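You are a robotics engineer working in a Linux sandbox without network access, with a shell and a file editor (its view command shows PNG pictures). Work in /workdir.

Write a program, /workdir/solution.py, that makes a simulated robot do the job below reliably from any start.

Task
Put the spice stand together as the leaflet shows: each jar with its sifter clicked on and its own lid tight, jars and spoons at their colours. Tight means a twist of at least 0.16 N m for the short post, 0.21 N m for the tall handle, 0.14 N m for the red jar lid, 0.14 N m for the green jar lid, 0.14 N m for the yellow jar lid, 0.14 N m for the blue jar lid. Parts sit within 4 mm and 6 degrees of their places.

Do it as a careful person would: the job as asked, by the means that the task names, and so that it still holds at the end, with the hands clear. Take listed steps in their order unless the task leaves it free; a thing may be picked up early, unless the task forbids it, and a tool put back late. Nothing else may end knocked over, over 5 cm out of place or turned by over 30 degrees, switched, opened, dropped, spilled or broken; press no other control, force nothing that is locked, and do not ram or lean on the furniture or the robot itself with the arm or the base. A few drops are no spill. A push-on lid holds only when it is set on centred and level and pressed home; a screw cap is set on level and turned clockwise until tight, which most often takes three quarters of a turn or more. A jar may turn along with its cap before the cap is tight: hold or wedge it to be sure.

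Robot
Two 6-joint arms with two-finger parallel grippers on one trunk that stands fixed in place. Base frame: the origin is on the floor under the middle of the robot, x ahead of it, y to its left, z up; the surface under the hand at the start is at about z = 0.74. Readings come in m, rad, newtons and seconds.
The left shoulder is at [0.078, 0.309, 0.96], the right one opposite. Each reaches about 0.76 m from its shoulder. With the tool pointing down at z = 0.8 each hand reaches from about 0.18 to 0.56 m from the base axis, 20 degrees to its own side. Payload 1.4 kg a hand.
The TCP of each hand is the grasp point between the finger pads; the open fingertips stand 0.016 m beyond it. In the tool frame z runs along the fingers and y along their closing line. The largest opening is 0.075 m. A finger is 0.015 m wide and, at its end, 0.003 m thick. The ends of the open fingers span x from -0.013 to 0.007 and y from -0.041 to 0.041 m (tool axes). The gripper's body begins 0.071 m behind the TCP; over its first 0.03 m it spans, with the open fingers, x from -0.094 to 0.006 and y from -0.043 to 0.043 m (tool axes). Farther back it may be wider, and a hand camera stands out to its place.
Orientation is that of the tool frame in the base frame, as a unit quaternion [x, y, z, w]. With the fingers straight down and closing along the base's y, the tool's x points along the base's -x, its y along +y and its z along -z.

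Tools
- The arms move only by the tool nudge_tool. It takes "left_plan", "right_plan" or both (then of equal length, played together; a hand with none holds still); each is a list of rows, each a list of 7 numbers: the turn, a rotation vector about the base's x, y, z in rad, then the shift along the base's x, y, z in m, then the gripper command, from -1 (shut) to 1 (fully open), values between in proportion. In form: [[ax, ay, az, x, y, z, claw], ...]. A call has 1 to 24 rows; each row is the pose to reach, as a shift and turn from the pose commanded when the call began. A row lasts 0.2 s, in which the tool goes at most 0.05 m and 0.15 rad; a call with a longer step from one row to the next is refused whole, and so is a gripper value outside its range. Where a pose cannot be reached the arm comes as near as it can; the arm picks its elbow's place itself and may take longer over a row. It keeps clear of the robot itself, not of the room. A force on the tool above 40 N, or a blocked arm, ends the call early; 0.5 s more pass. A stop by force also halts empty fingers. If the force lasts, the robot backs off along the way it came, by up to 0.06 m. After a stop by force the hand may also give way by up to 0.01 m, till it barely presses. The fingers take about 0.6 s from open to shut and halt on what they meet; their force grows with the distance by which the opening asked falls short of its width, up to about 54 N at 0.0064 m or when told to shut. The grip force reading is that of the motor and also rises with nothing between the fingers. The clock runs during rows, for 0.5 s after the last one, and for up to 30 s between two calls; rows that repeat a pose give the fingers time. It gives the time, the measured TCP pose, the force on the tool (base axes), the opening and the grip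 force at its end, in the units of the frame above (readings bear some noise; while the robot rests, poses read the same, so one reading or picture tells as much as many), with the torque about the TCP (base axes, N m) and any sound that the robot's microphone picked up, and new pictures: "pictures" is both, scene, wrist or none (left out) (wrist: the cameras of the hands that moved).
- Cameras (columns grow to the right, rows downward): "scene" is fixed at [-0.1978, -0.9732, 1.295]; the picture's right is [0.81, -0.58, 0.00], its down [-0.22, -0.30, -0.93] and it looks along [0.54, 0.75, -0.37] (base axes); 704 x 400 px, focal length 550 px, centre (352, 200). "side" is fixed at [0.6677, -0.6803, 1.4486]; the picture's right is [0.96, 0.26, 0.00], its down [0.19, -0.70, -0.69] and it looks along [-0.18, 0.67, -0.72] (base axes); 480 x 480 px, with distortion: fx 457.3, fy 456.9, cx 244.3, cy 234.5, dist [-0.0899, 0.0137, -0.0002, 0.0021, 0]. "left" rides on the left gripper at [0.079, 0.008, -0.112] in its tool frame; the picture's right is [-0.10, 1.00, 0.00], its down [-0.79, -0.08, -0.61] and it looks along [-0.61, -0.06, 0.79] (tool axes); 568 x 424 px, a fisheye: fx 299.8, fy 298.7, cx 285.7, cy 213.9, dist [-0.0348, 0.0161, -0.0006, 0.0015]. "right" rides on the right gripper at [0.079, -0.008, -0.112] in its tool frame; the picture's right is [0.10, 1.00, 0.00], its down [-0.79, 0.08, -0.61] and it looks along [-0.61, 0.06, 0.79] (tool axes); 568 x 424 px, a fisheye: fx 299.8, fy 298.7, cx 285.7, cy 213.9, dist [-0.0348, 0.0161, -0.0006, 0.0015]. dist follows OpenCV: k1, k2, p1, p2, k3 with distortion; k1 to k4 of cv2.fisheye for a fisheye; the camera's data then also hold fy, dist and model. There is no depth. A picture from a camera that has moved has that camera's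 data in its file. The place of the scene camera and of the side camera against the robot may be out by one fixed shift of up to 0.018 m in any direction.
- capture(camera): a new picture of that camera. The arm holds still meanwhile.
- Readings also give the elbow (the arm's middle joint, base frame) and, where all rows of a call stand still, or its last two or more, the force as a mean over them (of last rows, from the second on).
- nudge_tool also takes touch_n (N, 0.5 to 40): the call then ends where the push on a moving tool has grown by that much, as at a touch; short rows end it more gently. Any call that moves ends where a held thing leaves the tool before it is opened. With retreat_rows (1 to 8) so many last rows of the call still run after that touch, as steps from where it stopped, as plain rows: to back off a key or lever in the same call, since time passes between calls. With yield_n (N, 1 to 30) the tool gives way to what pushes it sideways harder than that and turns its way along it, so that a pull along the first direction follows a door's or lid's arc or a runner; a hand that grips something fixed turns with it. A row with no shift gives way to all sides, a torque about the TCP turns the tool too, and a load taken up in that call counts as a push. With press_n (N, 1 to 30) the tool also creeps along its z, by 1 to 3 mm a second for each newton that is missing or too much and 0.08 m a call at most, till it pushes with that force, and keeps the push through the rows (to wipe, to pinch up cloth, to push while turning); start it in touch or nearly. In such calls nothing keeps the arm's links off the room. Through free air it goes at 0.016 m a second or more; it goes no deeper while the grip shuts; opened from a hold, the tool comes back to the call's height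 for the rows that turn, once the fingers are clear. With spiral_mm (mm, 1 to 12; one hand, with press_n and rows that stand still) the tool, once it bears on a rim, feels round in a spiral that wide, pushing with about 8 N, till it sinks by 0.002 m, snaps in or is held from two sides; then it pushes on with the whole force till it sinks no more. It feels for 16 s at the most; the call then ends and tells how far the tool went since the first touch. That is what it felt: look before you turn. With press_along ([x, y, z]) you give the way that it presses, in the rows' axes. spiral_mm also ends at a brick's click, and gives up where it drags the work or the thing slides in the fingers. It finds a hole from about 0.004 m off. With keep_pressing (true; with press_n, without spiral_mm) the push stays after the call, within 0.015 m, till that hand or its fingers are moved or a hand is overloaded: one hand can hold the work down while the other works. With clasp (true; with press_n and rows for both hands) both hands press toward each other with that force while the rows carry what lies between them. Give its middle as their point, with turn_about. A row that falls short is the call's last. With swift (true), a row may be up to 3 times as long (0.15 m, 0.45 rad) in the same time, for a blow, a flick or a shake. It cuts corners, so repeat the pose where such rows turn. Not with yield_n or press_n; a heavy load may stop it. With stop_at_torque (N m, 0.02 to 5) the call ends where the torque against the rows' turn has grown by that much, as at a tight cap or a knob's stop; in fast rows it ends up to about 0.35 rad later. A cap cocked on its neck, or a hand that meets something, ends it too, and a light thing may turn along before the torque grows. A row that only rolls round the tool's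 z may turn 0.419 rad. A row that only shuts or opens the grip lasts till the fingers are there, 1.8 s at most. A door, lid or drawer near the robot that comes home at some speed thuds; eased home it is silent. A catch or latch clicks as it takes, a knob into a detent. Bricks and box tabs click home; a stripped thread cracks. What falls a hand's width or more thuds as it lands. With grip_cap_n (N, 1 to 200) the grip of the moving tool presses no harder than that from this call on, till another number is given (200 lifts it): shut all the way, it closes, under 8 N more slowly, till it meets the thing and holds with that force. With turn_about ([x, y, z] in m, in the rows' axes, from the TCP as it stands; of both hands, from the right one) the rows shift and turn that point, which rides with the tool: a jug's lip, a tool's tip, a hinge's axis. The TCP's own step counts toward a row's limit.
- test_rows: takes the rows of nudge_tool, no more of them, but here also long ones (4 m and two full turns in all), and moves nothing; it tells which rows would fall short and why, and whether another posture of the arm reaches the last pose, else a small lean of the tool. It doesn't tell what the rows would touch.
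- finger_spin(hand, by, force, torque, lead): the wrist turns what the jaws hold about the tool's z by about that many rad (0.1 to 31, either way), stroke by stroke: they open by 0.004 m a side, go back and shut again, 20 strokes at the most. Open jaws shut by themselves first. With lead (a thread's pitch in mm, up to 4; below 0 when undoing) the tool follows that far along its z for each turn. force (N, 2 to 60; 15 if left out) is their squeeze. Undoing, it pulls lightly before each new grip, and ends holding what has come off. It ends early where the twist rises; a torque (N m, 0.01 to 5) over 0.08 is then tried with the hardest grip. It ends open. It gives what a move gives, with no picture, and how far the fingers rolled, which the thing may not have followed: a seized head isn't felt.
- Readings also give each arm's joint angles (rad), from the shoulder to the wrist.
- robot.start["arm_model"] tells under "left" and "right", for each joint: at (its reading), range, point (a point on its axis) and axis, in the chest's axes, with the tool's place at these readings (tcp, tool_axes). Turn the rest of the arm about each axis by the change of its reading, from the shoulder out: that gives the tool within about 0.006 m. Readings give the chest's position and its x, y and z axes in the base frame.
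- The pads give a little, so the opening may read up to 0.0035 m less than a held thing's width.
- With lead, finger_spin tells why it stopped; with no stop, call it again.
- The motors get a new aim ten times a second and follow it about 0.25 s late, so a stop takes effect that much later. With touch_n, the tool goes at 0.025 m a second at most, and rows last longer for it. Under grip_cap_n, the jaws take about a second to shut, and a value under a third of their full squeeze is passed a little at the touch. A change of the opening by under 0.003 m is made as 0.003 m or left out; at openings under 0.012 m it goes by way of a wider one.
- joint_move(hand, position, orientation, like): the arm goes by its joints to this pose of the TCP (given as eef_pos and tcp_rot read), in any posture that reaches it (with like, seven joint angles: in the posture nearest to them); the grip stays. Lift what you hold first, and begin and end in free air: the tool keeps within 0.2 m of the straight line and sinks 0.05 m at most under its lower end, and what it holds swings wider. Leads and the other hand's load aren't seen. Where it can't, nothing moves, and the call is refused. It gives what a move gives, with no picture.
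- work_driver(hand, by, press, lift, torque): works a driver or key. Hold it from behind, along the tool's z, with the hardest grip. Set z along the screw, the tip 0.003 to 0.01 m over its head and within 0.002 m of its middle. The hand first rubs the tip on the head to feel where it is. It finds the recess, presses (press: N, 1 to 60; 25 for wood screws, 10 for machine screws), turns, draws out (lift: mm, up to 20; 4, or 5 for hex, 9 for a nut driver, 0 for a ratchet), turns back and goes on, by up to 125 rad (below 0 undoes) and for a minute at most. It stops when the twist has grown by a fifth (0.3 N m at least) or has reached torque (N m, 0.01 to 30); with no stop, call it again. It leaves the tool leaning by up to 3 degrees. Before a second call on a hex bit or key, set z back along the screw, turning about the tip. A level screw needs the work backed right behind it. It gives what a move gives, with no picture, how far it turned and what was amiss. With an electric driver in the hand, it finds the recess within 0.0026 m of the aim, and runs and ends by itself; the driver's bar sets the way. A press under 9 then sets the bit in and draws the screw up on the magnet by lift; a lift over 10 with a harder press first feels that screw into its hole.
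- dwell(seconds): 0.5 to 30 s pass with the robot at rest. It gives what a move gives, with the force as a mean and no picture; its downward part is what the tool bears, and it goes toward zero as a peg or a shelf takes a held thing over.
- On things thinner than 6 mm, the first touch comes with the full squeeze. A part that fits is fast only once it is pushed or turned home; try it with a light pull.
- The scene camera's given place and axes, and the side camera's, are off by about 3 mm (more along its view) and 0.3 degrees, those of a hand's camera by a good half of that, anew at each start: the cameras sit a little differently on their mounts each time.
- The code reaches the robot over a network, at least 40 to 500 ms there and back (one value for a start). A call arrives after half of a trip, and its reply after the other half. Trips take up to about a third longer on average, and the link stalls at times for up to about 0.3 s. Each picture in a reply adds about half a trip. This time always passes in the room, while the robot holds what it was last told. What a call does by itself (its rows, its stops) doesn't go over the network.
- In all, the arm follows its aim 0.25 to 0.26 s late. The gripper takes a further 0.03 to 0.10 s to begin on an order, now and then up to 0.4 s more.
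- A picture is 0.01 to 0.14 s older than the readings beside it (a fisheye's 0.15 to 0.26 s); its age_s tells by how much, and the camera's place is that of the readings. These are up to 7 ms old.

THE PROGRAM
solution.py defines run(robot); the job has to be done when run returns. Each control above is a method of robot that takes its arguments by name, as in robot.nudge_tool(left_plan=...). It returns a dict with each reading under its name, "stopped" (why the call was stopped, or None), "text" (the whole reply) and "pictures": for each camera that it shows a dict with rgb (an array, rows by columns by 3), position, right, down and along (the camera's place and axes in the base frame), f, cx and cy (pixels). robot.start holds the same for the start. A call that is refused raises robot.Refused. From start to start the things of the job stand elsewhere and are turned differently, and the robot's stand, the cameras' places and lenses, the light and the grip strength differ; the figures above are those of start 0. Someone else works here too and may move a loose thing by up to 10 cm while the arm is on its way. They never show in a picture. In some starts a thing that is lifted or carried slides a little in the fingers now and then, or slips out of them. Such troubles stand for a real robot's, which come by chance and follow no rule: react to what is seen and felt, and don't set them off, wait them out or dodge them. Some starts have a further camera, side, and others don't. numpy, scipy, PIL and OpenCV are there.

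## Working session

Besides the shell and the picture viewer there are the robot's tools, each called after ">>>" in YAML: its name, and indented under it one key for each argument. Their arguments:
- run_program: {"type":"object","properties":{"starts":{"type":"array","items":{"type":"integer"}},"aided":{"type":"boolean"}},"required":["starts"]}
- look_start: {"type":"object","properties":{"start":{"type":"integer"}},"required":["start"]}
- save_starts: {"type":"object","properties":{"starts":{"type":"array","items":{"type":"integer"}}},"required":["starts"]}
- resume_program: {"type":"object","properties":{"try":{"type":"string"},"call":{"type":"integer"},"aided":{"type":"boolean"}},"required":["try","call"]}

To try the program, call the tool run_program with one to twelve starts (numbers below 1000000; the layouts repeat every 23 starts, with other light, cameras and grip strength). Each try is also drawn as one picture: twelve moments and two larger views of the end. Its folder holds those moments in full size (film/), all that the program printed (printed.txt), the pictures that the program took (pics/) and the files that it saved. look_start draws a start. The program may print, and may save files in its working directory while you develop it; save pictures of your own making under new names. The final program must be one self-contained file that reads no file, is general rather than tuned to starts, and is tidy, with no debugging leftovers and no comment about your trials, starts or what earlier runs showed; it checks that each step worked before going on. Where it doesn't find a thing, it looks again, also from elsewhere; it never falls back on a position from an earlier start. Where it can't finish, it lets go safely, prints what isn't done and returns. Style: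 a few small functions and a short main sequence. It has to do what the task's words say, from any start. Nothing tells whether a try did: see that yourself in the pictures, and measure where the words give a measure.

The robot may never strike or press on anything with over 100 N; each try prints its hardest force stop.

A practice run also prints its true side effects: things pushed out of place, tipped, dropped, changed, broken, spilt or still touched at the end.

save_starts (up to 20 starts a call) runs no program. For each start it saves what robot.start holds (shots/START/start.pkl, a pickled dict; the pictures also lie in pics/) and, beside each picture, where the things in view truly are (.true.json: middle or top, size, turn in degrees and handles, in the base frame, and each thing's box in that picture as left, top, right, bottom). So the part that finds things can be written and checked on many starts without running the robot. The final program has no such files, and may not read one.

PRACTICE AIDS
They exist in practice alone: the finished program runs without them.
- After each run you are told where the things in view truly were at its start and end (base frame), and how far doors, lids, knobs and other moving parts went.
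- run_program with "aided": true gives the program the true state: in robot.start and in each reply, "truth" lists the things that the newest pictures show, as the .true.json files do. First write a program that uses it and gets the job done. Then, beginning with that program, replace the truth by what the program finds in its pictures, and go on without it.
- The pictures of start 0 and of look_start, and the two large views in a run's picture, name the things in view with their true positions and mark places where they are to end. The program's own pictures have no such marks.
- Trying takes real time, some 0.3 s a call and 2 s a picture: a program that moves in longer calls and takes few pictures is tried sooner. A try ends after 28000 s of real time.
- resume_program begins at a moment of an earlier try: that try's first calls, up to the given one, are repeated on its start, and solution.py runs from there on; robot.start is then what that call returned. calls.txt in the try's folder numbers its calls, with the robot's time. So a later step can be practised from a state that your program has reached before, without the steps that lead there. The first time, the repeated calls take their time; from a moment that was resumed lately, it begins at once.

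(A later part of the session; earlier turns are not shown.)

>>> run_program:
  starts: [24,25,27,30,34,35,36,37,38,41,43,44]

```text
start 24: the program ran to its end; ended at 3056 s after 1527 calls; force stops 0; side effects: none; picture: runs/040_start24/film.png
truly, at the start (base frame, m): spice stand base middle [0.532, -0.086, 0.754], turned -96.0 degrees; holder plate middle [0.65, 0.122, 0.763], turned -85.0 degrees; paprika spice jar middle [0.384, -0.142, 0.785], turned 80.0 degrees; red measuring spoon middle [0.38, 0.157, 0.746], turned -180.0 degrees; sage spice jar middle [0.394, -0.226, 0.785], turned -111.0 degrees; green measuring spoon middle [0.43, 0.143, 0.746], turned -179.0 degrees; mustard spice jar middle [0.583, -0.223, 0.785], turned 74.0 degrees; yellow measuring spoon middle [0.497, 0.165, 0.745], turned 180.0 degrees; allspice spice jar middle [0.669, -0.14, 0.785], turned 174.0 degrees; blue measuring spoon middle [0.535, 0.165, 0.745], turned 180.0 degrees; short post middle [0.668, -0.253, 0.753], turned 131.0 degrees; tall handle middle [0.372, -0.047, 0.754], turned -10.0 degrees; white sifter middle [0.378, 0.041, 0.744], turned -168.0 degrees; red jar lid middle [0.584, -0.318, 0.75], turned 69.0 degrees; white sifter middle [0.445, 0.049, 0.744], turned 79.0 degrees; green jar lid middle [0.704, -0.346, 0.75], turned -90.0 degrees
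truly, at the end (base frame, m): spice stand base middle [0.46, -0.099, 0.754], turned -106.0 degrees; holder plate middle [0.46, -0.099, 0.807], turned -130.0 degrees; paprika spice jar middle [0.464, -0.15, 0.801], turned 7.0 degrees; red measuring spoon middle [0.419, -0.146, 0.812], turned -27.0 degrees; sage spice jar middle [0.509, -0.094, 0.801], turned -107.0 degrees; green measuring spoon middle [0.513, -0.141, 0.809], turned -26.0 degrees; mustard spice jar middle [0.457, -0.048, 0.801], turned -168.0 degrees; yellow measuring spoon middle [0.504, -0.049, 0.806], turned -154.0 degrees; allspice spice jar middle [0.41, -0.102, 0.801], turned 46.0 degrees; blue measuring spoon middle [0.408, -0.056, 0.804], turned -178.0 degrees; short post middle [0.46, -0.099, 0.786], turned -67.0 degrees; tall handle middle [0.46, -0.099, 0.853], turned -108.0 degrees; white sifter middle [0.41, -0.102, 0.845], turned 81.0 degrees; red jar lid middle [0.464, -0.15, 0.842], turned -97.0 degrees; white sifter middle [0.464, -0.15, 0.845], turned 88.0 degrees; green jar lid middle [0.509, -0.094, 0.842], turned 49.0 degrees
[665 1367s] TROUBLE the right hand does not get where it should
[955 1916s] TROUBLE no hand can bring the sifter to its place
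[957 1918s] TROUBLE no hand can bring the sifter to its place
[959 1920s] TROUBLE no hand can bring the sifter to its place
[961 1922s] TROUBLE no hand can bring the sifter to its place
[963 1924s] TROUBLE no hand can bring the sifter to its place
[965 1927s] TROUBLE no hand can bring the sifter to its place
[967 1929s] TROUBLE no hand can bring the sifter to its place
[967 1929s] GAVE UP sifter
[1527 3056s] END real 3739 cpu 141 pics 519 moves 2992 MB 251

start 25: the program ran to its end; ended at 3803 s after 2081 calls; force stops 0; side effects: none; picture: runs/040_start25/film.png
truly, at the start (base frame, m): spice stand base middle [0.506, -0.078, 0.754], turned -89.0 degrees; holder plate middle [0.576, 0.129, 0.763], turned -173.0 degrees; paprika spice jar middle [0.367, -0.153, 0.785], turned 11.0 degrees; red measuring spoon middle [0.385, 0.165, 0.746], turned 178.0 degrees; sage spice jar middle [0.496, -0.231, 0.785], turned -85.0 degrees; green measuring spoon middle [0.437, 0.16, 0.746], turned 180.0 degrees; mustard spice jar middle [0.603, -0.231, 0.785], turned -58.0 degrees; yellow measuring spoon middle [0.491, 0.164, 0.746], turned 179.0 degrees; allspice spice jar middle [0.646, -0.013, 0.785], turned -64.0 degrees; blue measuring spoon middle [0.554, 0.174, 0.745], turned -173.0 degrees; short post middle [0.732, -0.032, 0.753], turned -91.0 degrees; tall handle middle [0.725, -0.346, 0.753], turned -82.0 degrees; white sifter middle [0.361, 0.052, 0.744], turned 16.0 degrees; red jar lid middle [0.539, -0.323, 0.75], turned -16.0 degrees; white sifter middle [0.44, 0.067, 0.744], turned 68.0 degrees; green jar lid middle [0.755, -0.24, 0.75], turned -23.0 degrees
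truly, at the end (base frame, m): spice stand base middle [0.442, -0.083, 0.754], turned -87.0 degrees; holder plate middle [0.442, -0.084, 0.807], turned 141.0 degrees; paprika spice jar middle [0.391, -0.088, 0.801], turned 170.0 degrees; red measuring spoon middle [0.39, -0.046, 0.812], turned -175.0 degrees; sage spice jar middle [0.447, -0.135, 0.801], turned -74.0 degrees; green measuring spoon middle [0.402, -0.135, 0.809], turned -59.0 degrees; mustard spice jar middle [0.492, -0.078, 0.801], turned -12.0 degrees; yellow measuring spoon middle [0.495, -0.126, 0.806], turned -39.0 degrees; allspice spice jar middle [0.437, -0.034, 0.801], turned 161.0 degrees; blue measuring spoon middle [0.484, -0.032, 0.804], turned -175.0 degrees; short post middle [0.442, -0.083, 0.786], turned 93.0 degrees; tall handle middle [0.442, -0.083, 0.853], turned -136.0 degrees; white sifter middle [0.447, -0.135, 0.845], turned -16.0 degrees; red jar lid middle [0.391, -0.088, 0.842], turned 8.0 degrees; white sifter middle [0.492, -0.078, 0.845], turned -11.0 degrees; green jar lid middle [0.447, -0.135, 0.842], turned 39.0 degrees
[629 1180s] TROUBLE the left arm was stopped
[731 1365s] TROUBLE the fingers missed the yellow jar
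[1778 3258s] TROUBLE the right arm was stopped
[1925 3516s] TROUBLE the green spoon meets something
[1999 3661s] TROUBLE the green spoon or its place is not in sight
[2035 3733s] TROUBLE no hand can bring the green spoon to its place
[2037 3736s] TROUBLE no hand can bring the green spoon to its place
[2039 3738s] TROUBLE no hand can bring the green spoon to its place
[2041 3740s] TROUBLE no hand can bring the green spoon to its place
[2043 3741s] TROUBLE no hand can bring the green spoon to its place
[2043 3741s] GAVE UP green spoon
[2081 3803s] END real 4770 cpu 193 pics 663 moves 3807 MB 272

start 27: the program ran to its end; ended at 1865 s after 852 calls; force stops 0; side effects: sc jar2 is still touched; picture: runs/040_start27/film.png
truly, at the start (base frame, m): spice stand base middle [0.462, 0.019, 0.754], turned 48.0 degrees; holder plate middle [0.405, 0.229, 0.763], turned -44.0 degrees; paprika spice jar middle [0.377, -0.134, 0.785], turned -42.0 degrees; red measuring spoon middle [0.196, 0.056, 0.746], turned -134.0 degrees; sage spice jar middle [0.438, -0.175, 0.785], turned 0.0 degrees; green measuring spoon middle [0.225, 0.108, 0.746], turned -134.0 degrees; mustard spice jar middle [0.541, -0.103, 0.785], turned -69.0 degrees; yellow measuring spoon middle [0.271, 0.132, 0.745], turned -134.0 degrees; allspice spice jar middle [0.645, 0.0, 0.785], turned 75.0 degrees; blue measuring spoon middle [0.287, 0.172, 0.745], turned -133.0 degrees; short post middle [0.737, 0.036, 0.753], turned 71.0 degrees; tall handle middle [0.585, 0.105, 0.753], turned -13.0 degrees; white sifter middle [0.311, -0.061, 0.744], turned -16.0 degrees; red jar lid middle [0.653, -0.107, 0.75], turned 144.0 degrees; white sifter middle [0.305, 0.034, 0.744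], turned 135.0 degrees; green jar lid middle [0.753, -0.045, 0.75], turned -39.0 degrees
truly, at the end (base frame, m): spice stand base middle [0.423, 0.033, 0.754], turned 49.0 degrees; holder plate middle [0.424, 0.034, 0.807], turned 144.0 degrees; paprika spice jar middle [0.373, 0.025, 0.801], turned 149.0 degrees; red measuring spoon middle [0.196, 0.056, 0.746], turned -134.0 degrees; sage spice jar middle [0.431, -0.015, 0.801], turned 115.0 degrees; green measuring spoon middle [0.225, 0.108, 0.746], turned -134.0 degrees; mustard spice jar middle [0.466, 0.098, 0.882], turned -159.0 degrees; yellow measuring spoon middle [0.48, -0.139, 0.745], turned 40.0 degrees; allspice spice jar middle [0.679, -0.045, 0.785], turned 59.0 degrees; blue measuring spoon middle [0.263, 0.18, 0.745], turned 161.0 degrees; short post middle [0.423, 0.033, 0.786], turned -130.0 degrees; tall handle middle [0.423, 0.033, 0.853], turned 4.0 degrees; white sifter middle [0.311, -0.061, 0.744], turned -16.0 degrees; red jar lid middle [0.653, -0.107, 0.75], turned 144.0 degrees; white sifter middle [0.532, 0.158, 0.744], turned 160.0 degrees; green jar lid middle [0.753, -0.045, 0.75], turned -39.0 degrees
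[834 1832s] TROUBLE no free way for the left arm
[836 1836s] TROUBLE no free way for the left arm
[838 1840s] TROUBLE no free way for the left arm
[838 1840s] GAVE UP green spoon
[840 1843s] TROUBLE no free way for the left arm
[842 1847s] TROUBLE no free way for the left arm
[844 1850s] TROUBLE no free way for the left arm
[846 1854s] TROUBLE no free way for the left arm
[848 1858s] TROUBLE no free way for the left arm
[850 1861s] TROUBLE no free way for the left arm
[852 1865s] TROUBLE no free way for the left arm
[852 1865s] END real 2204 cpu 323 pics 258 moves 1514 MB 269

start 30: the program ran to its end; ended at 3051 s after 1519 calls; force stops 0; side effects: none; picture: runs/040_start30/film.png
truly, at the start (base frame, m): spice stand base middle [0.463, 0.003, 0.754], turned 5.0 degrees; holder plate middle [0.59, 0.224, 0.762], turned 94.0 degrees; paprika spice jar middle [0.281, -0.152, 0.785], turned -18.0 degrees; red measuring spoon middle [0.318, 0.238, 0.746], turned 170.0 degrees; sage spice jar middle [0.418, -0.125, 0.785], turned -89.0 degrees; green measuring spoon middle [0.391, 0.263, 0.746], turned 178.0 degrees; mustard spice jar middle [0.516, -0.157, 0.785], turned -88.0 degrees; yellow measuring spoon middle [0.44, 0.247, 0.745], turned 177.0 degrees; allspice spice jar middle [0.588, -0.178, 0.785], turned 132.0 degrees; blue measuring spoon middle [0.485, 0.265, 0.745], turned -180.0 degrees; short post middle [0.624, -0.098, 0.753], turned 160.0 degrees; tall handle middle [0.324, -0.01, 0.754], turned 176.0 degrees; white sifter middle [0.326, 0.059, 0.744], turned -6.0 degrees; red jar lid middle [0.51, -0.226, 0.75], turned -175.0 degrees; white sifter middle [0.322, 0.121, 0.744], turned 72.0 degrees; green jar lid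 middle [0.596, -0.249, 0.75], turned -6.0 degrees
truly, at the end (base frame, m): spice stand base middle [0.424, 0.029, 0.754], turned -13.0 degrees; holder plate middle [0.424, 0.03, 0.807], turned 114.0 degrees; paprika spice jar middle [0.377, 0.048, 0.801], turned 135.0 degrees; red measuring spoon middle [0.4, 0.088, 0.812], turned -127.0 degrees; sage spice jar middle [0.408, -0.016, 0.801], turned -88.0 degrees; green measuring spoon middle [0.364, 0.004, 0.809], turned -29.0 degrees; mustard spice jar middle [0.471, 0.011, 0.801], turned -93.0 degrees; yellow measuring spoon middle [0.452, -0.03, 0.806], turned -22.0 degrees; allspice spice jar middle [0.443, 0.076, 0.801], turned 82.0 degrees; blue measuring spoon middle [0.485, 0.058, 0.804], turned 174.0 degrees; short post middle [0.424, 0.029, 0.786], turned 142.0 degrees; tall handle middle [0.424, 0.029, 0.853], turned -143.0 degrees; white sifter middle [0.377, 0.048, 0.845], turned -169.0 degrees; red jar lid middle [0.377, 0.048, 0.842], turned -1.0 degrees; white sifter middle [0.471, 0.011, 0.845], turned -153.0 degrees; green jar lid middle [0.408, -0.016, 0.842], turned 63.0 degrees
[477 1060s] TROUBLE the handle does not go down tight
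[827 1742s] TROUBLE no hand can bring the sifter to its place
[831 1747s] TROUBLE no hand can bring the sifter to its place
[833 1749s] TROUBLE no hand can bring the sifter to its place
[835 1751s] TROUBLE no hand can bring the sifter to its place
[837 1753s] TROUBLE no hand can bring the sifter to its place
[839 1755s] TROUBLE no hand can bring the sifter to its place
[841 1757s] TROUBLE no hand can bring the sifter to its place
[841 1757s] GAVE UP sifter
[1519 3051s] END real 3785 cpu 152 pics 500 moves 3031 MB 264

start 34: the program ran to its end; ended at 4536 s after 2186 calls; force stops 0; side effects: sc spoon1 is still touched; picture: runs/040_start34/film.png
truly, at the start (base frame, m): spice stand base middle [0.507, 0.089, 0.754], turned -47.0 degrees; holder plate middle [0.374, 0.247, 0.761], turned -52.0 degrees; paprika spice jar middle [0.438, -0.104, 0.785], turned 74.0 degrees; red measuring spoon middle [0.203, 0.087, 0.746], turned -134.0 degrees; sage spice jar middle [0.534, -0.073, 0.785], turned -54.0 degrees; green measuring spoon middle [0.272, 0.188, 0.746], turned -129.0 degrees; mustard spice jar middle [0.594, -0.022, 0.785], turned -40.0 degrees; yellow measuring spoon middle [0.302, 0.23, 0.745], turned -129.0 degrees; allspice spice jar middle [0.681, -0.008, 0.785], turned -56.0 degrees; blue measuring spoon middle [0.33, 0.268, 0.745], turned -129.0 degrees; short post middle [0.646, 0.113, 0.753], turned -42.0 degrees; tall handle middle [0.402, -0.006, 0.753], turned -86.0 degrees; white sifter middle [0.298, 0.003, 0.744], turned 130.0 degrees; red jar lid middle [0.641, -0.074, 0.75], turned 133.0 degrees; white sifter middle [0.333, 0.092, 0.744], turned 134.0 degrees; green jar lid middle [0.738, 0.072, 0.75],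 turned -157.0 degrees
truly, at the end (base frame, m): spice stand base middle [0.436, 0.073, 0.754], turned -56.0 degrees; holder plate middle [0.437, 0.073, 0.807], turned -117.0 degrees; paprika spice jar middle [0.451, 0.026, 0.801], turned 144.0 degrees; red measuring spoon middle [0.203, 0.087, 0.746], turned -134.0 degrees; sage spice jar middle [0.485, 0.089, 0.801], turned -102.0 degrees; green measuring spoon middle [0.495, 0.025, 0.866], turned 4.0 degrees; mustard spice jar middle [0.422, 0.122, 0.801], turned -61.0 degrees; yellow measuring spoon middle [0.53, -0.074, 0.747], turned -80.0 degrees; allspice spice jar middle [0.389, 0.059, 0.801], turned -91.0 degrees; blue measuring spoon middle [0.377, 0.104, 0.804], turned -156.0 degrees; short post middle [0.436, 0.073, 0.786], turned 150.0 degrees; tall handle middle [0.436, 0.073, 0.853], turned 23.0 degrees; white sifter middle [0.422, 0.122, 0.845], turned -35.0 degrees; red jar lid middle [0.451, 0.026, 0.842], turned -24.0 degrees; white sifter middle [0.485, 0.089, 0.845], turned -115.0 degrees; green jar lid middle [0.485, 0.089, 0.842], turned -65.0 degrees
[2168 4516s] TROUBLE the green spoon cannot be put there as it is held
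[2170 4518s] TROUBLE the green spoon cannot be put there as it is held
[2172 4521s] TROUBLE the green spoon cannot be put there as it is held
[2172 4521s] GAVE UP red spoon
[2174 4523s] TROUBLE the green spoon cannot be put there as it is held
[2176 4525s] TROUBLE the green spoon cannot be put there as it is held
[2178 4527s] TROUBLE the green spoon cannot be put there as it is held
[2180 4530s] TROUBLE the green spoon cannot be put there as it is held
[2182 4532s] TROUBLE the green spoon cannot be put there as it is held
[2184 4534s] TROUBLE the green spoon cannot be put there as it is held
[2186 4536s] TROUBLE the green spoon cannot be put there as it is held
[2186 4536s] END real 5795 cpu 201 pics 736 moves 4769 MB 269

start 35: the program ran to its end; ended at 3328 s after 1714 calls; force stops 0; side effects: none; picture: runs/040_start35/film.png
truly, at the start (base frame, m): spice stand base middle [0.475, 0.009, 0.754], turned -37.0 degrees; holder plate middle [0.414, 0.244, 0.763], turned -45.0 degrees; paprika spice jar middle [0.418, -0.14, 0.785], turned -173.0 degrees; red measuring spoon middle [0.229, 0.006, 0.746], turned -127.0 degrees; sage spice jar middle [0.474, -0.213, 0.785], turned -72.0 degrees; green measuring spoon middle [0.241, 0.089, 0.746], turned -138.0 degrees; mustard spice jar middle [0.583, -0.086, 0.785], turned -18.0 degrees; yellow measuring spoon middle [0.265, 0.142, 0.745], turned -135.0 degrees; allspice spice jar middle [0.664, 0.095, 0.785], turned 134.0 degrees; blue measuring spoon middle [0.29, 0.181, 0.745], turned -140.0 degrees; short post middle [0.551, 0.218, 0.753], turned 90.0 degrees; tall handle middle [0.601, 0.15, 0.753], turned -17.0 degrees; white sifter middle [0.362, -0.084, 0.744], turned -83.0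 degrees; red jar lid middle [0.686, -0.028, 0.75], turned 103.0 degrees; white sifter middle [0.32, 0.037, 0.744], turned 135.0 degrees; green jar lid middle [0.67, -0.128, 0.75], turned 146.0 degrees
truly, at the end (base frame, m): spice stand base middle [0.424, 0.031, 0.754], turned -43.0 degrees; holder plate middle [0.423, 0.031, 0.807], turned -112.0 degrees; paprika spice jar middle [0.443, -0.014, 0.801], turned -59.0 degrees; red measuring spoon middle [0.398, -0.027, 0.812], turned -3.0 degrees; sage spice jar middle [0.47, 0.049, 0.801], turned -179.0 degrees; green measuring spoon middle [0.485, 0.008, 0.809], turned 2.0 degrees; mustard spice jar middle [0.405, 0.078, 0.802], turned -115.0 degrees; yellow measuring spoon middle [0.449, 0.091, 0.806], turned -144.0 degrees; allspice spice jar middle [0.377, 0.013, 0.801], turned 92.0 degrees; blue measuring spoon middle [0.361, 0.057, 0.804], turned -156.0 degrees; short post middle [0.424, 0.031, 0.786], turned -138.0 degrees; tall handle middle [0.424, 0.031, 0.853], turned 119.0 degrees; white sifter middle [0.47, 0.049, 0.845], turned -144.0 degrees; red jar lid middle [0.443, -0.014, 0.842], turned -87.0 degrees; white sifter middle [0.404, 0.077, 0.845], turned 56.0 degrees; green jar lid middle [0.47, 0.049, 0.842], turned -64.0 degrees
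[127 277s] TROUBLE something has been moved
[1394 2726s] TROUBLE something has been moved
[1714 3328s] END real 4338 cpu 167 pics 556 moves 3512 MB 298

start 36: the program ran to its end; ended at 3392 s after 1690 calls; force stops 0; side effects: none; picture: runs/040_start36/film.png
truly, at the start (base frame, m): spice stand base middle [0.541, -0.037, 0.754], turned -78.0 degrees; holder plate middle [0.661, 0.17, 0.763], turned -97.0 degrees; paprika spice jar middle [0.364, -0.214, 0.785], turned -109.0 degrees; red measuring spoon middle [0.382, 0.195, 0.746], turned -176.0 degrees; sage spice jar middle [0.454, -0.189, 0.785], turned -86.0 degrees; green measuring spoon middle [0.437, 0.211, 0.746], turned -180.0 degrees; mustard spice jar middle [0.564, -0.193, 0.785], turned -98.0 degrees; yellow measuring spoon middle [0.49, 0.201, 0.745], turned 178.0 degrees; allspice spice jar middle [0.703, -0.208, 0.785], turned 154.0 degrees; blue measuring spoon middle [0.531, 0.223, 0.745], turned 178.0 degrees; short post middle [0.687, -0.032, 0.753], turned 17.0 degrees; tall handle middle [0.379, -0.098, 0.753], turned -140.0 degrees; white sifter middle [0.386, 0.069, 0.744], turned -3.0 degrees; red jar lid middle [0.567, -0.263, 0.75], turned 91.0 degrees; white sifter middle [0.449, 0.103, 0.744], turned 90.0 degrees; green jar lid middle [0.654, -0.286, 0.75], turned 147.0 degrees
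truly, at the end (base frame, m): spice stand base middle [0.434, -0.049, 0.754], turned -95.0 degrees; holder plate middle [0.435, -0.048, 0.807], turned -155.0 degrees; paprika spice jar middle [0.416, -0.096, 0.801], turned -170.0 degrees; red measuring spoon middle [0.375, -0.072, 0.812], turned -19.0 degrees; sage spice jar middle [0.481, -0.065, 0.801], turned -119.0 degrees; green measuring spoon middle [0.464, -0.107, 0.809], turned -25.0 degrees; mustard spice jar middle [0.453, -0.001, 0.801], turned -178.0 degrees; yellow measuring spoon middle [0.494, -0.021, 0.806], turned 143.0 degrees; allspice spice jar middle [0.388, -0.03, 0.801], turned 35.0 degrees; blue measuring spoon middle [0.407, 0.012, 0.804], turned -170.0 degrees; short post middle [0.434, -0.049, 0.786], turned 53.0 degrees; tall handle middle [0.434, -0.049, 0.853], turned 118.0 degrees; white sifter middle [0.388, -0.03, 0.845], turned -163.0 degrees; red jar lid middle [0.416, -0.096, 0.842], turned -106.0 degrees; white sifter middle [0.481, -0.065, 0.845], turned 16.0 degrees; green jar lid middle [0.481, -0.065, 0.842], turned -100.0 degrees
[1653 3327s] TROUBLE the left hand does not get where it should
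[1690 3392s] END real 4451 cpu 148 pics 567 moves 3630 MB 282

start 37: the program ran to its end; ended at 3360 s after 1674 calls; force stops 0; side effects: none; picture: runs/040_start37/film.png
truly, at the start (base frame, m): spice stand base middle [0.515, -0.036, 0.754], turned -90.0 degrees; holder plate middle [0.697, 0.151, 0.763], turned -88.0 degrees; paprika spice jar middle [0.384, -0.194, 0.785], turned 5.0 degrees; red measuring spoon middle [0.359, 0.22, 0.746], turned -179.0 degrees; sage spice jar middle [0.38, -0.115, 0.785], turned -95.0 degrees; green measuring spoon middle [0.429, 0.218, 0.746], turned 175.0 degrees; mustard spice jar middle [0.502, -0.178, 0.785], turned 102.0 degrees; yellow measuring spoon middle [0.48, 0.205, 0.745], turned 178.0 degrees; allspice spice jar middle [0.619, -0.185, 0.785], turned -157.0 degrees; blue measuring spoon middle [0.57, 0.198, 0.745], turned -174.0 degrees; short post middle [0.742, -0.083, 0.753], turned -166.0 degrees; tall handle middle [0.375, 0.021, 0.753], turned 170.0 degrees; white sifter middle [0.368, 0.113, 0.744], turned 22.0 degrees; red jar lid middle [0.66, -0.297, 0.75], turned 3.0 degrees; white sifter middle [0.438, 0.106, 0.744], turned 107.0 degrees; green jar lid middle [0.709, -0.224, 0.75], turned 63.0 degrees
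truly, at the end (base frame, m): spice stand base middle [0.43, -0.061, 0.754], turned -99.0 degrees; holder plate middle [0.43, -0.06, 0.807], turned -155.0 degrees; paprika spice jar middle [0.412, -0.107, 0.801], turned -152.0 degrees; red measuring spoon middle [0.373, -0.092, 0.812], turned -138.0 degrees; sage spice jar middle [0.476, -0.076, 0.801], turned 4.0 degrees; green measuring spoon middle [0.46, -0.119, 0.809], turned -22.0 degrees; mustard spice jar middle [0.449, -0.014, 0.801], turned 119.0 degrees; yellow measuring spoon middle [0.492, -0.033, 0.806], turned -174.0 degrees; allspice spice jar middle [0.383, -0.041, 0.801], turned 169.0 degrees; blue measuring spoon middle [0.402, 0.001, 0.804], turned 172.0 degrees; short post middle [0.43, -0.061, 0.786], turned 125.0 degrees; tall handle middle [0.43, -0.061, 0.853], turned 38.0 degrees; white sifter middle [0.412, -0.107, 0.845], turned -25.0 degrees; red jar lid middle [0.412, -0.107, 0.842], turned 113.0 degrees; white sifter middle [0.449, -0.014, 0.845], turned -35.0 degrees; green jar lid middle [0.476, -0.076, 0.842], turned -58.0 degrees
[151 361s] TROUBLE the post cannot be put there as it is held
[358 784s] TROUBLE the handle cannot be put there as it is held
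[1674 3360s] END real 4263 cpu 160 pics 516 moves 3473 MB 293

start 38: the program ran to its end; ended at 3058 s after 1626 calls; force stops 0; side effects: none; picture: runs/040_start38/film.png
truly, at the start (base frame, m): spice stand base middle [0.537, 0.007, 0.754], turned 167.0 degrees; holder plate middle [0.665, 0.23, 0.763], turned -90.0 degrees; paprika spice jar middle [0.373, -0.13, 0.785], turned -117.0 degrees; red measuring spoon middle [0.368, 0.237, 0.746], turned 169.0 degrees; sage spice jar middle [0.474, -0.131, 0.785], turned -94.0 degrees; green measuring spoon middle [0.44, 0.256, 0.746], turned -176.0 degrees; mustard spice jar middle [0.555, -0.147, 0.785], turned 67.0 degrees; yellow measuring spoon middle [0.489, 0.255, 0.745], turned -177.0 degrees; allspice spice jar middle [0.711, -0.176, 0.785], turned 53.0 degrees; blue measuring spoon middle [0.55, 0.264, 0.745], turned 175.0 degrees; short post middle [0.397, -0.003, 0.753], turned 102.0 degrees; tall handle middle [0.717, -0.012, 0.753], turned -12.0 degrees; white sifter middle [0.379, 0.121, 0.744], turned -148.0 degrees; red jar lid middle [0.554, -0.219, 0.75], turned -3.0 degrees; white sifter middle [0.444, 0.155, 0.744], turned 90.0 degrees; green jar lid middle [0.629, -0.205, 0.75], turned 94.0 degrees
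truly, at the end (base frame, m): spice stand base middle [0.421, 0.055, 0.754], turned 176.0 degrees; holder plate middle [0.421, 0.054, 0.807], turned -122.0 degrees; paprika spice jar middle [0.432, 0.007, 0.801], turned -111.0 degrees; red measuring spoon middle [0.387, 0.002, 0.812], turned -18.0 degrees; sage spice jar middle [0.47, 0.066, 0.801], turned 164.0 degrees; green measuring spoon middle [0.476, 0.021, 0.809], turned 28.0 degrees; mustard spice jar middle [0.41, 0.103, 0.801], turned 61.0 degrees; yellow measuring spoon middle [0.457, 0.11, 0.806], turned -133.0 degrees; allspice spice jar middle [0.371, 0.044, 0.801], turned -39.0 degrees; blue measuring spoon middle [0.364, 0.09, 0.804], turned -166.0 degrees; short post middle [0.421, 0.055, 0.786], turned 52.0 degrees; tall handle middle [0.421, 0.055, 0.853], turned 116.0 degrees; white sifter middle [0.371, 0.044, 0.845], turned 165.0 degrees; red jar lid middle [0.432, 0.007, 0.842], turned 155.0 degrees; white sifter middle [0.432, 0.007, 0.845], turned -44.0 degrees; green jar lid middle [0.47, 0.066, 0.842], turned -103.0 degrees
[68 165s] TROUBLE the fingers missed the sifter
[842 1628s] TROUBLE no hand can bring the sifter to its place
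[844 1630s] TROUBLE no hand can bring the sifter to its place
[846 1632s] TROUBLE no hand can bring the sifter to its place
[848 1634s] TROUBLE no hand can bring the sifter to its place
[850 1636s] TROUBLE no hand can bring the sifter to its place
[852 1638s] TROUBLE no hand can bring the sifter to its place
[854 1640s] TROUBLE no hand can bring the sifter to its place
[854 1640s] GAVE UP sifter
[1408 2615s] TROUBLE the right hand does not get where it should
[1626 3058s] END real 3945 cpu 157 pics 490 moves 3194 MB 277

start 41: the program ran to its end; ended at 2501 s after 1318 calls; force stops 0; side effects: none; picture: runs/040_start41/film.png
truly, at the start (base frame, m): spice stand base middle [0.466, -0.08, 0.754], turned 92.0 degrees; holder plate middle [0.601, 0.12, 0.762], turned 101.0 degrees; paprika spice jar middle [0.311, -0.256, 0.785], turned 162.0 degrees; red measuring spoon middle [0.316, 0.145, 0.746], turned -172.0 degrees; sage spice jar middle [0.425, -0.253, 0.785], turned -27.0 degrees; green measuring spoon middle [0.382, 0.163, 0.746], turned -180.0 degrees; mustard spice jar middle [0.59, -0.158, 0.785], turned -87.0 degrees; yellow measuring spoon middle [0.438, 0.163, 0.745], turned 180.0 degrees; allspice spice jar middle [0.59, -0.23, 0.785], turned -91.0 degrees; blue measuring spoon middle [0.485, 0.165, 0.745], turned 180.0 degrees; short post middle [0.666, -0.069, 0.753], turned 101.0 degrees; tall handle middle [0.334, -0.104, 0.753], turned -176.0 degrees; white sifter middle [0.314, 0.032, 0.744], turned 165.0 degrees; red jar lid middle [0.503, -0.243, 0.75], turned 105.0 degrees; white sifter middle [0.382, 0.067, 0.744], turned 80.0 degrees; green jar lid middle [0.702, -0.286, 0.75], turned -130.0 degrees
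truly, at the end (base frame, m): spice stand base middle [0.45, -0.116, 0.754], turned 83.0 degrees; holder plate middle [0.451, -0.115, 0.807], turned 43.0 degrees; paprika spice jar middle [0.452, -0.066, 0.801], turned -91.0 degrees; red measuring spoon middle [0.5, -0.074, 0.812], turned -176.0 degrees; sage spice jar middle [0.4, -0.112, 0.801], turned 61.0 degrees; green measuring spoon middle [0.405, -0.069, 0.809], turned 177.0 degrees; mustard spice jar middle [0.449, -0.166, 0.801], turned 16.0 degrees; yellow measuring spoon middle [0.402, -0.16, 0.806], turned -19.0 degrees; allspice spice jar middle [0.5, -0.118, 0.801], turned -132.0 degrees; blue measuring spoon middle [0.496, -0.163, 0.804], turned -16.0 degrees; short post middle [0.45, -0.116, 0.786], turned -131.0 degrees; tall handle middle [0.45, -0.116, 0.853], turned 104.0 degrees; white sifter middle [0.5, -0.118, 0.845], turned 40.0 degrees; red jar lid middle [0.452, -0.066, 0.842], turned -3.0 degrees; white sifter middle [0.452, -0.066, 0.845], turned 128.0 degrees; green jar lid middle [0.4, -0.112, 0.842], turned -28.0 degrees
[801 1552s] TROUBLE no hand can bring the sifter to its place
[805 1556s] TROUBLE no hand can bring the sifter to its place
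[807 1558s] TROUBLE no hand can bring the sifter to its place
[809 1560s] TROUBLE no hand can bring the sifter to its place
[811 1562s] TROUBLE no hand can bring the sifter to its place
[813 1564s] TROUBLE no hand can bring the sifter to its place
[815 1565s] TROUBLE no hand can bring the sifter to its place
[815 1565s] GAVE UP sifter
[1318 2501s] END real 3186 cpu 127 pics 400 moves 2551 MB 269

start 43: the program ran to its end; ended at 3394 s after 1772 calls; force stops 0; side effects: none; picture: runs/040_start43/film.png
truly, at the start (base frame, m): spice stand base middle [0.464, -0.031, 0.754], turned 88.0 degrees; holder plate middle [0.665, 0.18, 0.763], turned -90.0 degrees; paprika spice jar middle [0.389, -0.179, 0.785], turned -29.0 degrees; red measuring spoon middle [0.368, 0.218, 0.746], turned 171.0 degrees; sage spice jar middle [0.46, -0.192, 0.785], turned -88.0 degrees; green measuring spoon middle [0.44, 0.2, 0.746], turned -177.0 degrees; mustard spice jar middle [0.649, -0.087, 0.785], turned -4.0 degrees; yellow measuring spoon middle [0.493, 0.209, 0.745], turned 178.0 degrees; allspice spice jar middle [0.734, -0.185, 0.785], turned 14.0 degrees; blue measuring spoon middle [0.549, 0.213, 0.745], turned -171.0 degrees; short post middle [0.75, -0.017, 0.753], turned -19.0 degrees; tall handle middle [0.634, 0.019, 0.753], turned -96.0 degrees; white sifter middle [0.378, 0.095, 0.744], turned -8.0 degrees; red jar lid middle [0.613, -0.164, 0.75], turned 105.0 degrees; white sifter middle [0.446, 0.109, 0.744], turned 91.0 degrees; green jar lid middle [0.573, -0.299, 0.75], turned -73.0 degrees
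truly, at the end (base frame, m): spice stand base middle [0.43, -0.05, 0.754], turned 91.0 degrees; holder plate middle [0.429, -0.05, 0.807], turned -144.0 degrees; paprika spice jar middle [0.419, -0.1, 0.801], turned -108.0 degrees; red measuring spoon middle [0.379, -0.091, 0.812], turned -111.0 degrees; sage spice jar middle [0.479, -0.057, 0.801], turned -120.0 degrees; green measuring spoon middle [0.469, -0.102, 0.809], turned -23.0 degrees; mustard spice jar middle [0.436, -0.001, 0.801], turned 163.0 degrees; yellow measuring spoon middle [0.484, -0.012, 0.806], turned -163.0 degrees; allspice spice jar middle [0.379, -0.043, 0.801], turned 0.0 degrees; blue measuring spoon middle [0.39, 0.004, 0.804], turned 168.0 degrees; short post middle [0.43, -0.05, 0.786], turned 15.0 degrees; tall handle middle [0.43, -0.05, 0.853], turned 173.0 degrees; white sifter middle [0.479, -0.057, 0.845], turned -43.0 degrees; red jar lid middle [0.419, -0.1, 0.842], turned -46.0 degrees; white sifter middle [0.379, -0.043, 0.845], turned 73.0 degrees; green jar lid middle [0.479, -0.057, 0.842], turned 90.0 degrees
[131 307s] TROUBLE the fingers missed the post
[248 556s] TROUBLE the post is not where it was
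[1772 3394s] END real 4142 cpu 217 pics 588 moves 3226 MB 254

start 44: the program ran to its end; ended at 3412 s after 1808 calls; force stops 0; side effects: none; picture: runs/040_start44/film.png
truly, at the start (base frame, m): spice stand base middle [0.502, -0.02, 0.754], turned -86.0 degrees; holder plate middle [0.563, 0.178, 0.76], turned -3.0 degrees; paprika spice jar middle [0.392, -0.158, 0.785], turned -84.0 degrees; red measuring spoon middle [0.367, 0.198, 0.746], turned -173.0 degrees; sage spice jar middle [0.475, -0.199, 0.785], turned -137.0 degrees; green measuring spoon middle [0.429, 0.196, 0.746], turned 179.0 degrees; mustard spice jar middle [0.554, -0.181, 0.785], turned -99.0 degrees; yellow measuring spoon middle [0.504, 0.217, 0.745], turned -179.0 degrees; allspice spice jar middle [0.703, -0.049, 0.785], turned -4.0 degrees; blue measuring spoon middle [0.551, 0.22, 0.745], turned -179.0 degrees; short post middle [0.377, 0.016, 0.753], turned 75.0 degrees; tall handle middle [0.678, -0.121, 0.753], turned -74.0 degrees; white sifter middle [0.366, 0.101, 0.744], turned 89.0 degrees; red jar lid middle [0.558, -0.256, 0.75], turned 77.0 degrees; white sifter middle [0.444, 0.105, 0.744], turned 90.0 degrees; green jar lid middle [0.673, -0.198, 0.75], turned 179.0 degrees
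truly, at the end (base frame, m): spice stand base middle [0.442, -0.058, 0.754], turned -85.0 degrees; holder plate middle [0.443, -0.058, 0.807], turned -20.0 degrees; paprika spice jar middle [0.488, -0.035, 0.801], turned -131.0 degrees; red measuring spoon middle [0.507, -0.076, 0.812], turned -17.0 degrees; sage spice jar middle [0.421, -0.011, 0.801], turned -7.0 degrees; green measuring spoon middle [0.466, 0.003, 0.809], turned -162.0 degrees; mustard spice jar middle [0.396, -0.078, 0.801], turned -60.0 degrees; yellow measuring spoon middle [0.379, -0.035, 0.806], turned -175.0 degrees; allspice spice jar middle [0.462, -0.103, 0.801], turned -12.0 degrees; blue measuring spoon middle [0.419, -0.121, 0.804], turned -36.0 degrees; short post middle [0.442, -0.058, 0.786], turned 67.0 degrees; tall handle middle [0.442, -0.058, 0.853], turned 113.0 degrees; white sifter middle [0.462, -0.103, 0.845], turned 19.0 degrees; red jar lid middle [0.488, -0.035, 0.842], turned -106.0 degrees; white sifter middle [0.421, -0.011, 0.845], turned 20.0 degrees; green jar lid middle [0.421, -0.011, 0.842], turned -54.0 degrees
[708 1306s] TROUBLE no hand can bring the sifter to its place
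[710 1308s] TROUBLE no hand can bring the sifter to its place
[712 1310s] TROUBLE no hand can bring the sifter to its place
[714 1311s] TROUBLE no hand can bring the sifter to its place
[716 1313s] TROUBLE no hand can bring the sifter to its place
[716 1313s] GAVE UP sifter
[768 1412s] TROUBLE something has been moved
[1232 2248s] TROUBLE something has been moved
[1282 2344s] TROUBLE the yellow spoon cannot be put there as it is held
[1580 2938s] TROUBLE the blue spoon does not enter its seat
[1752 3321s] TROUBLE the blue spoon does not enter its seat
[1808 3412s] END real 4498 cpu 153 pics 562 moves 3684 MB 282
```

```bash
cd /workdir; cat runs/040_start36/printed.txt | tail -30 | cut -c1-600; ls runs/040_start36 | head -50; for s in 24 30 38 41 44; do echo == $s; grep -nE 'CARRY|MOVE|MOUNT|GAVE' runs/040_start$s/log.txt | grep -i sifter | cut -c1-110 | head -14; done
```

```text
[1653 3327s] TROUBLE the left hand does not get where it should
[1690 3392s] END real 4451 cpu 148 pics 567 moves 3630 MB 282

calls.txt
ck_0058s.pkl
ck_0099.pkl
ck_0273.pkl
ck_0302.pkl
ck_0519.pkl
ck_0567.pkl
ck_0598.pkl
ck_0627.pkl
ck_0660.pkl
ck_0735.pkl
ck_0812.pkl
ck_0853.pkl
ck_0925.pkl
ck_1068.pkl
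ck_1188.pkl
ck_1310.pkl
ck_1467.pkl
ck_1509.pkl
ck_1575.pkl
ck_1640.pkl
ck_1656.pkl
film
film.png
log.txt
pics
printed.txt
solution.py
v
== 24
447:[754 1541s] MOUNT sifter real 1690 cpu 100 pics 267 moves 1236 MB 251
448:[754 1541s] MOVE r sifter h5 t-10 p10 i0 -> up [0.41, -0.1]
474:[797 1618s] MOUNT sifter real 1784 cpu 103 pics 286 moves 1308 MB 251
475:[797 1618s] MOVE r sifter h5 t-20 p20 i0 -> up [0.46, -0.15]
500:[833 1686s] MOUNT sifter real 1870 cpu 106 pics 303 moves 1374 MB 251
501:[833 1686s] MOVE r sifter h5 t-30 p30 i0 -> up [0.51, -0.09]
553:[914 1833s] MOUNT sifter real 2084 cpu 111 pics 342 moves 1543 MB 251
554:[914 1833s] CARRY l sifter PULL t45 p45 i43 -> up [0.64, -0.0]
563:[929 1865s] CARRY l sifter PULL t35 p35 i34 -> up [0.6, 0.02]
572:[942 1890s] CARRY l sifter PULL t35 p35 i34 -> up [0.57, 0.04]
582:[957 1918s] MOUNT sifter real 2167 cpu 113 pics 362 moves 1603 MB 251
584:[959 1920s] MOUNT sifter real 2169 cpu 113 pics 362 moves 1605 MB 251
586:[961 1922s] MOUNT sifter real 2171 cpu 114 pics 362 moves 1607 MB 251
588:[963 1924s] MOUNT sifter real 2172 cpu 114 pics 362 moves 1608 MB 251
== 30
19:[54 156s] CARRY l sifter h5 t-0 p0 i0 -> up [0.46, 0.16]
394:[679 1478s] MOUNT sifter real 1590 cpu 103 pics 229 moves 1156 MB 264
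395:[679 1478s] MOVE l sifter h5 t-0 p0 i0 -> up [0.38, 0.05]
420:[714 1544s] MOUNT sifter real 1678 cpu 106 pics 248 moves 1222 MB 264
421:[714 1544s] MOVE l sifter h5 t-20 p20 i0 -> up [0.47, 0.01]
470:[790 1674s] MOUNT sifter real 1869 cpu 111 pics 284 moves 1372 MB 264
471:[790 1674s] MOVE l sifter h5 t10 p10 i0 -> up [0.4, -0.02]
496:[827 1742s] MOUNT sifter real 1955 cpu 114 pics 301 moves 1438 MB 264
498:[831 1747s] MOUNT sifter real 1961 cpu 114 pics 301 moves 1443 MB 264
500:[833 1749s] MOUNT sifter real 1962 cpu 114 pics 301 moves 1444 MB 264
502:[835 1751s] MOUNT sifter real 1964 cpu 115 pics 301 moves 1446 MB 264
504:[837 1753s] MOUNT sifter real 1966 cpu 115 pics 301 moves 1447 MB 264
506:[839 1755s] MOUNT sifter real 1967 cpu 115 pics 301 moves 1449 MB 264
508:[841 1757s] MOUNT sifter real 1969 cpu 115 pics 301 moves 1450 MB 264
== 38
13:[54 138s] CARRY l sifter h5 t10 p10 i0 -> up [0.35, -0.09]
23:[108 239s] CARRY r sifter h5 t10 p10 i0 -> up [0.42, -0.12]
35:[131 288s] CARRY l sifter h5 t-0 p0 i0 -> up [0.36, -0.08]
354:[645 1309s] MOUNT sifter real 1381 cpu 104 pics 215 moves 960 MB 277
355:[645 1309s] MOVE l sifter h5 t-20 p20 i0 -> up [0.43, -0.01]
403:[716 1423s] MOUNT sifter real 1541 cpu 108 pics 246 moves 1084 MB 277
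404:[716 1423s] MOVE r sifter h5 t-10 p10 i0 -> up [0.37, 0.03]
429:[756 1489s] MOUNT sifter real 1628 cpu 111 pics 265 moves 1149 MB 277
430:[756 1489s] MOVE l sifter h5 t-20 p20 i0 -> up [0.47, 0.05]
479:[827 1599s] MOUNT sifter real 1808 cpu 116 pics 300 moves 1288 MB 277
480:[827 1599s] CARRY l sifter PULL t35 p35 i34 -> up [0.63, 0.09]
490:[844 1630s] MOUNT sifter real 1839 cpu 117 pics 306 moves 1312 MB 277
492:[846 1632s] MOUNT sifter real 1840 cpu 117 pics 306 moves 1314 MB 277
494:[848 1634s] MOUNT sifter real 1842 cpu 117 pics 306 moves 1315 MB 277
== 41
385:[677 1351s] MOUNT sifter real 1490 cpu 89 pics 194 moves 1100 MB 269
386:[677 1351s] MOVE r sifter h5 t-20 p20 i0 -> up [0.51, -0.11]
411:[722 1421s] MOUNT sifter real 1586 cpu 92 pics 213 moves 1175 MB 269
412:[722 1421s] MOVE r sifter h5 t-20 p20 i0 -> up [0.41, -0.11]
437:[760 1487s] MOUNT sifter real 1672 cpu 95 pics 230 moves 1240 MB 269
438:[760 1487s] MOVE r sifter h5 t-20 p20 i0 -> up [0.46, -0.06]
462:[801 1552s] MOUNT sifter real 1754 cpu 97 pics 246 moves 1303 MB 269
464:[805 1556s] MOUNT sifter real 1758 cpu 98 pics 246 moves 1306 MB 269
466:[807 1558s] MOUNT sifter real 1760 cpu 98 pics 246 moves 1308 MB 269
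468:[809 1560s] MOUNT sifter real 1761 cpu 98 pics 246 moves 1309 MB 269
470:[811 1562s] MOUNT sifter real 1763 cpu 98 pics 246 moves 1311 MB 269
472:[813 1564s] MOUNT sifter real 1764 cpu 98 pics 246 moves 1312 MB 269
474:[815 1565s] MOUNT sifter real 1765 cpu 98 pics 246 moves 1313 MB 269
476:[815 1565s] GAVE UP sifter
== 44
389:[628 1177s] MOUNT sifter real 1313 cpu 88 pics 184 moves 940 MB 282
390:[628 1177s] MOVE l sifter h5 t-20 p20 i0 -> up [0.42, -0.0]
415:[666 1244s] MOUNT sifter real 1382 cpu 90 pics 198 moves 993 MB 282
416:[666 1244s] MOVE r sifter h5 t-20 p20 i0 -> up [0.46, -0.09]
441:[702 1300s] MOUNT sifter real 1443 cpu 93 pics 211 moves 1039 MB 282
443:[706 1304s] MOUNT sifter real 1447 cpu 93 pics 211 moves 1042 MB 282
445:[708 1306s] MOUNT sifter real 1448 cpu 93 pics 211 moves 1043 MB 282
447:[710 1308s] MOUNT sifter real 1449 cpu 93 pics 211 moves 1044 MB 282
449:[712 1310s] MOUNT sifter real 1451 cpu 93 pics 211 moves 1046 MB 282
451:[714 1311s] MOUNT sifter real 1452 cpu 93 pics 211 moves 1047 MB 282
453:[716 1313s] MOUNT sifter real 1453 cpu 94 pics 211 moves 1048 MB 282
455:[716 1313s] GAVE UP sifter
456:[718 1315s] MOUNT sifter real 1454 cpu 94 pics 211 moves 1049 MB 282
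460:[754 1386s] MOVE l sifter h5 t-30 p30 i0 -> up [0.49, -0.03]
```

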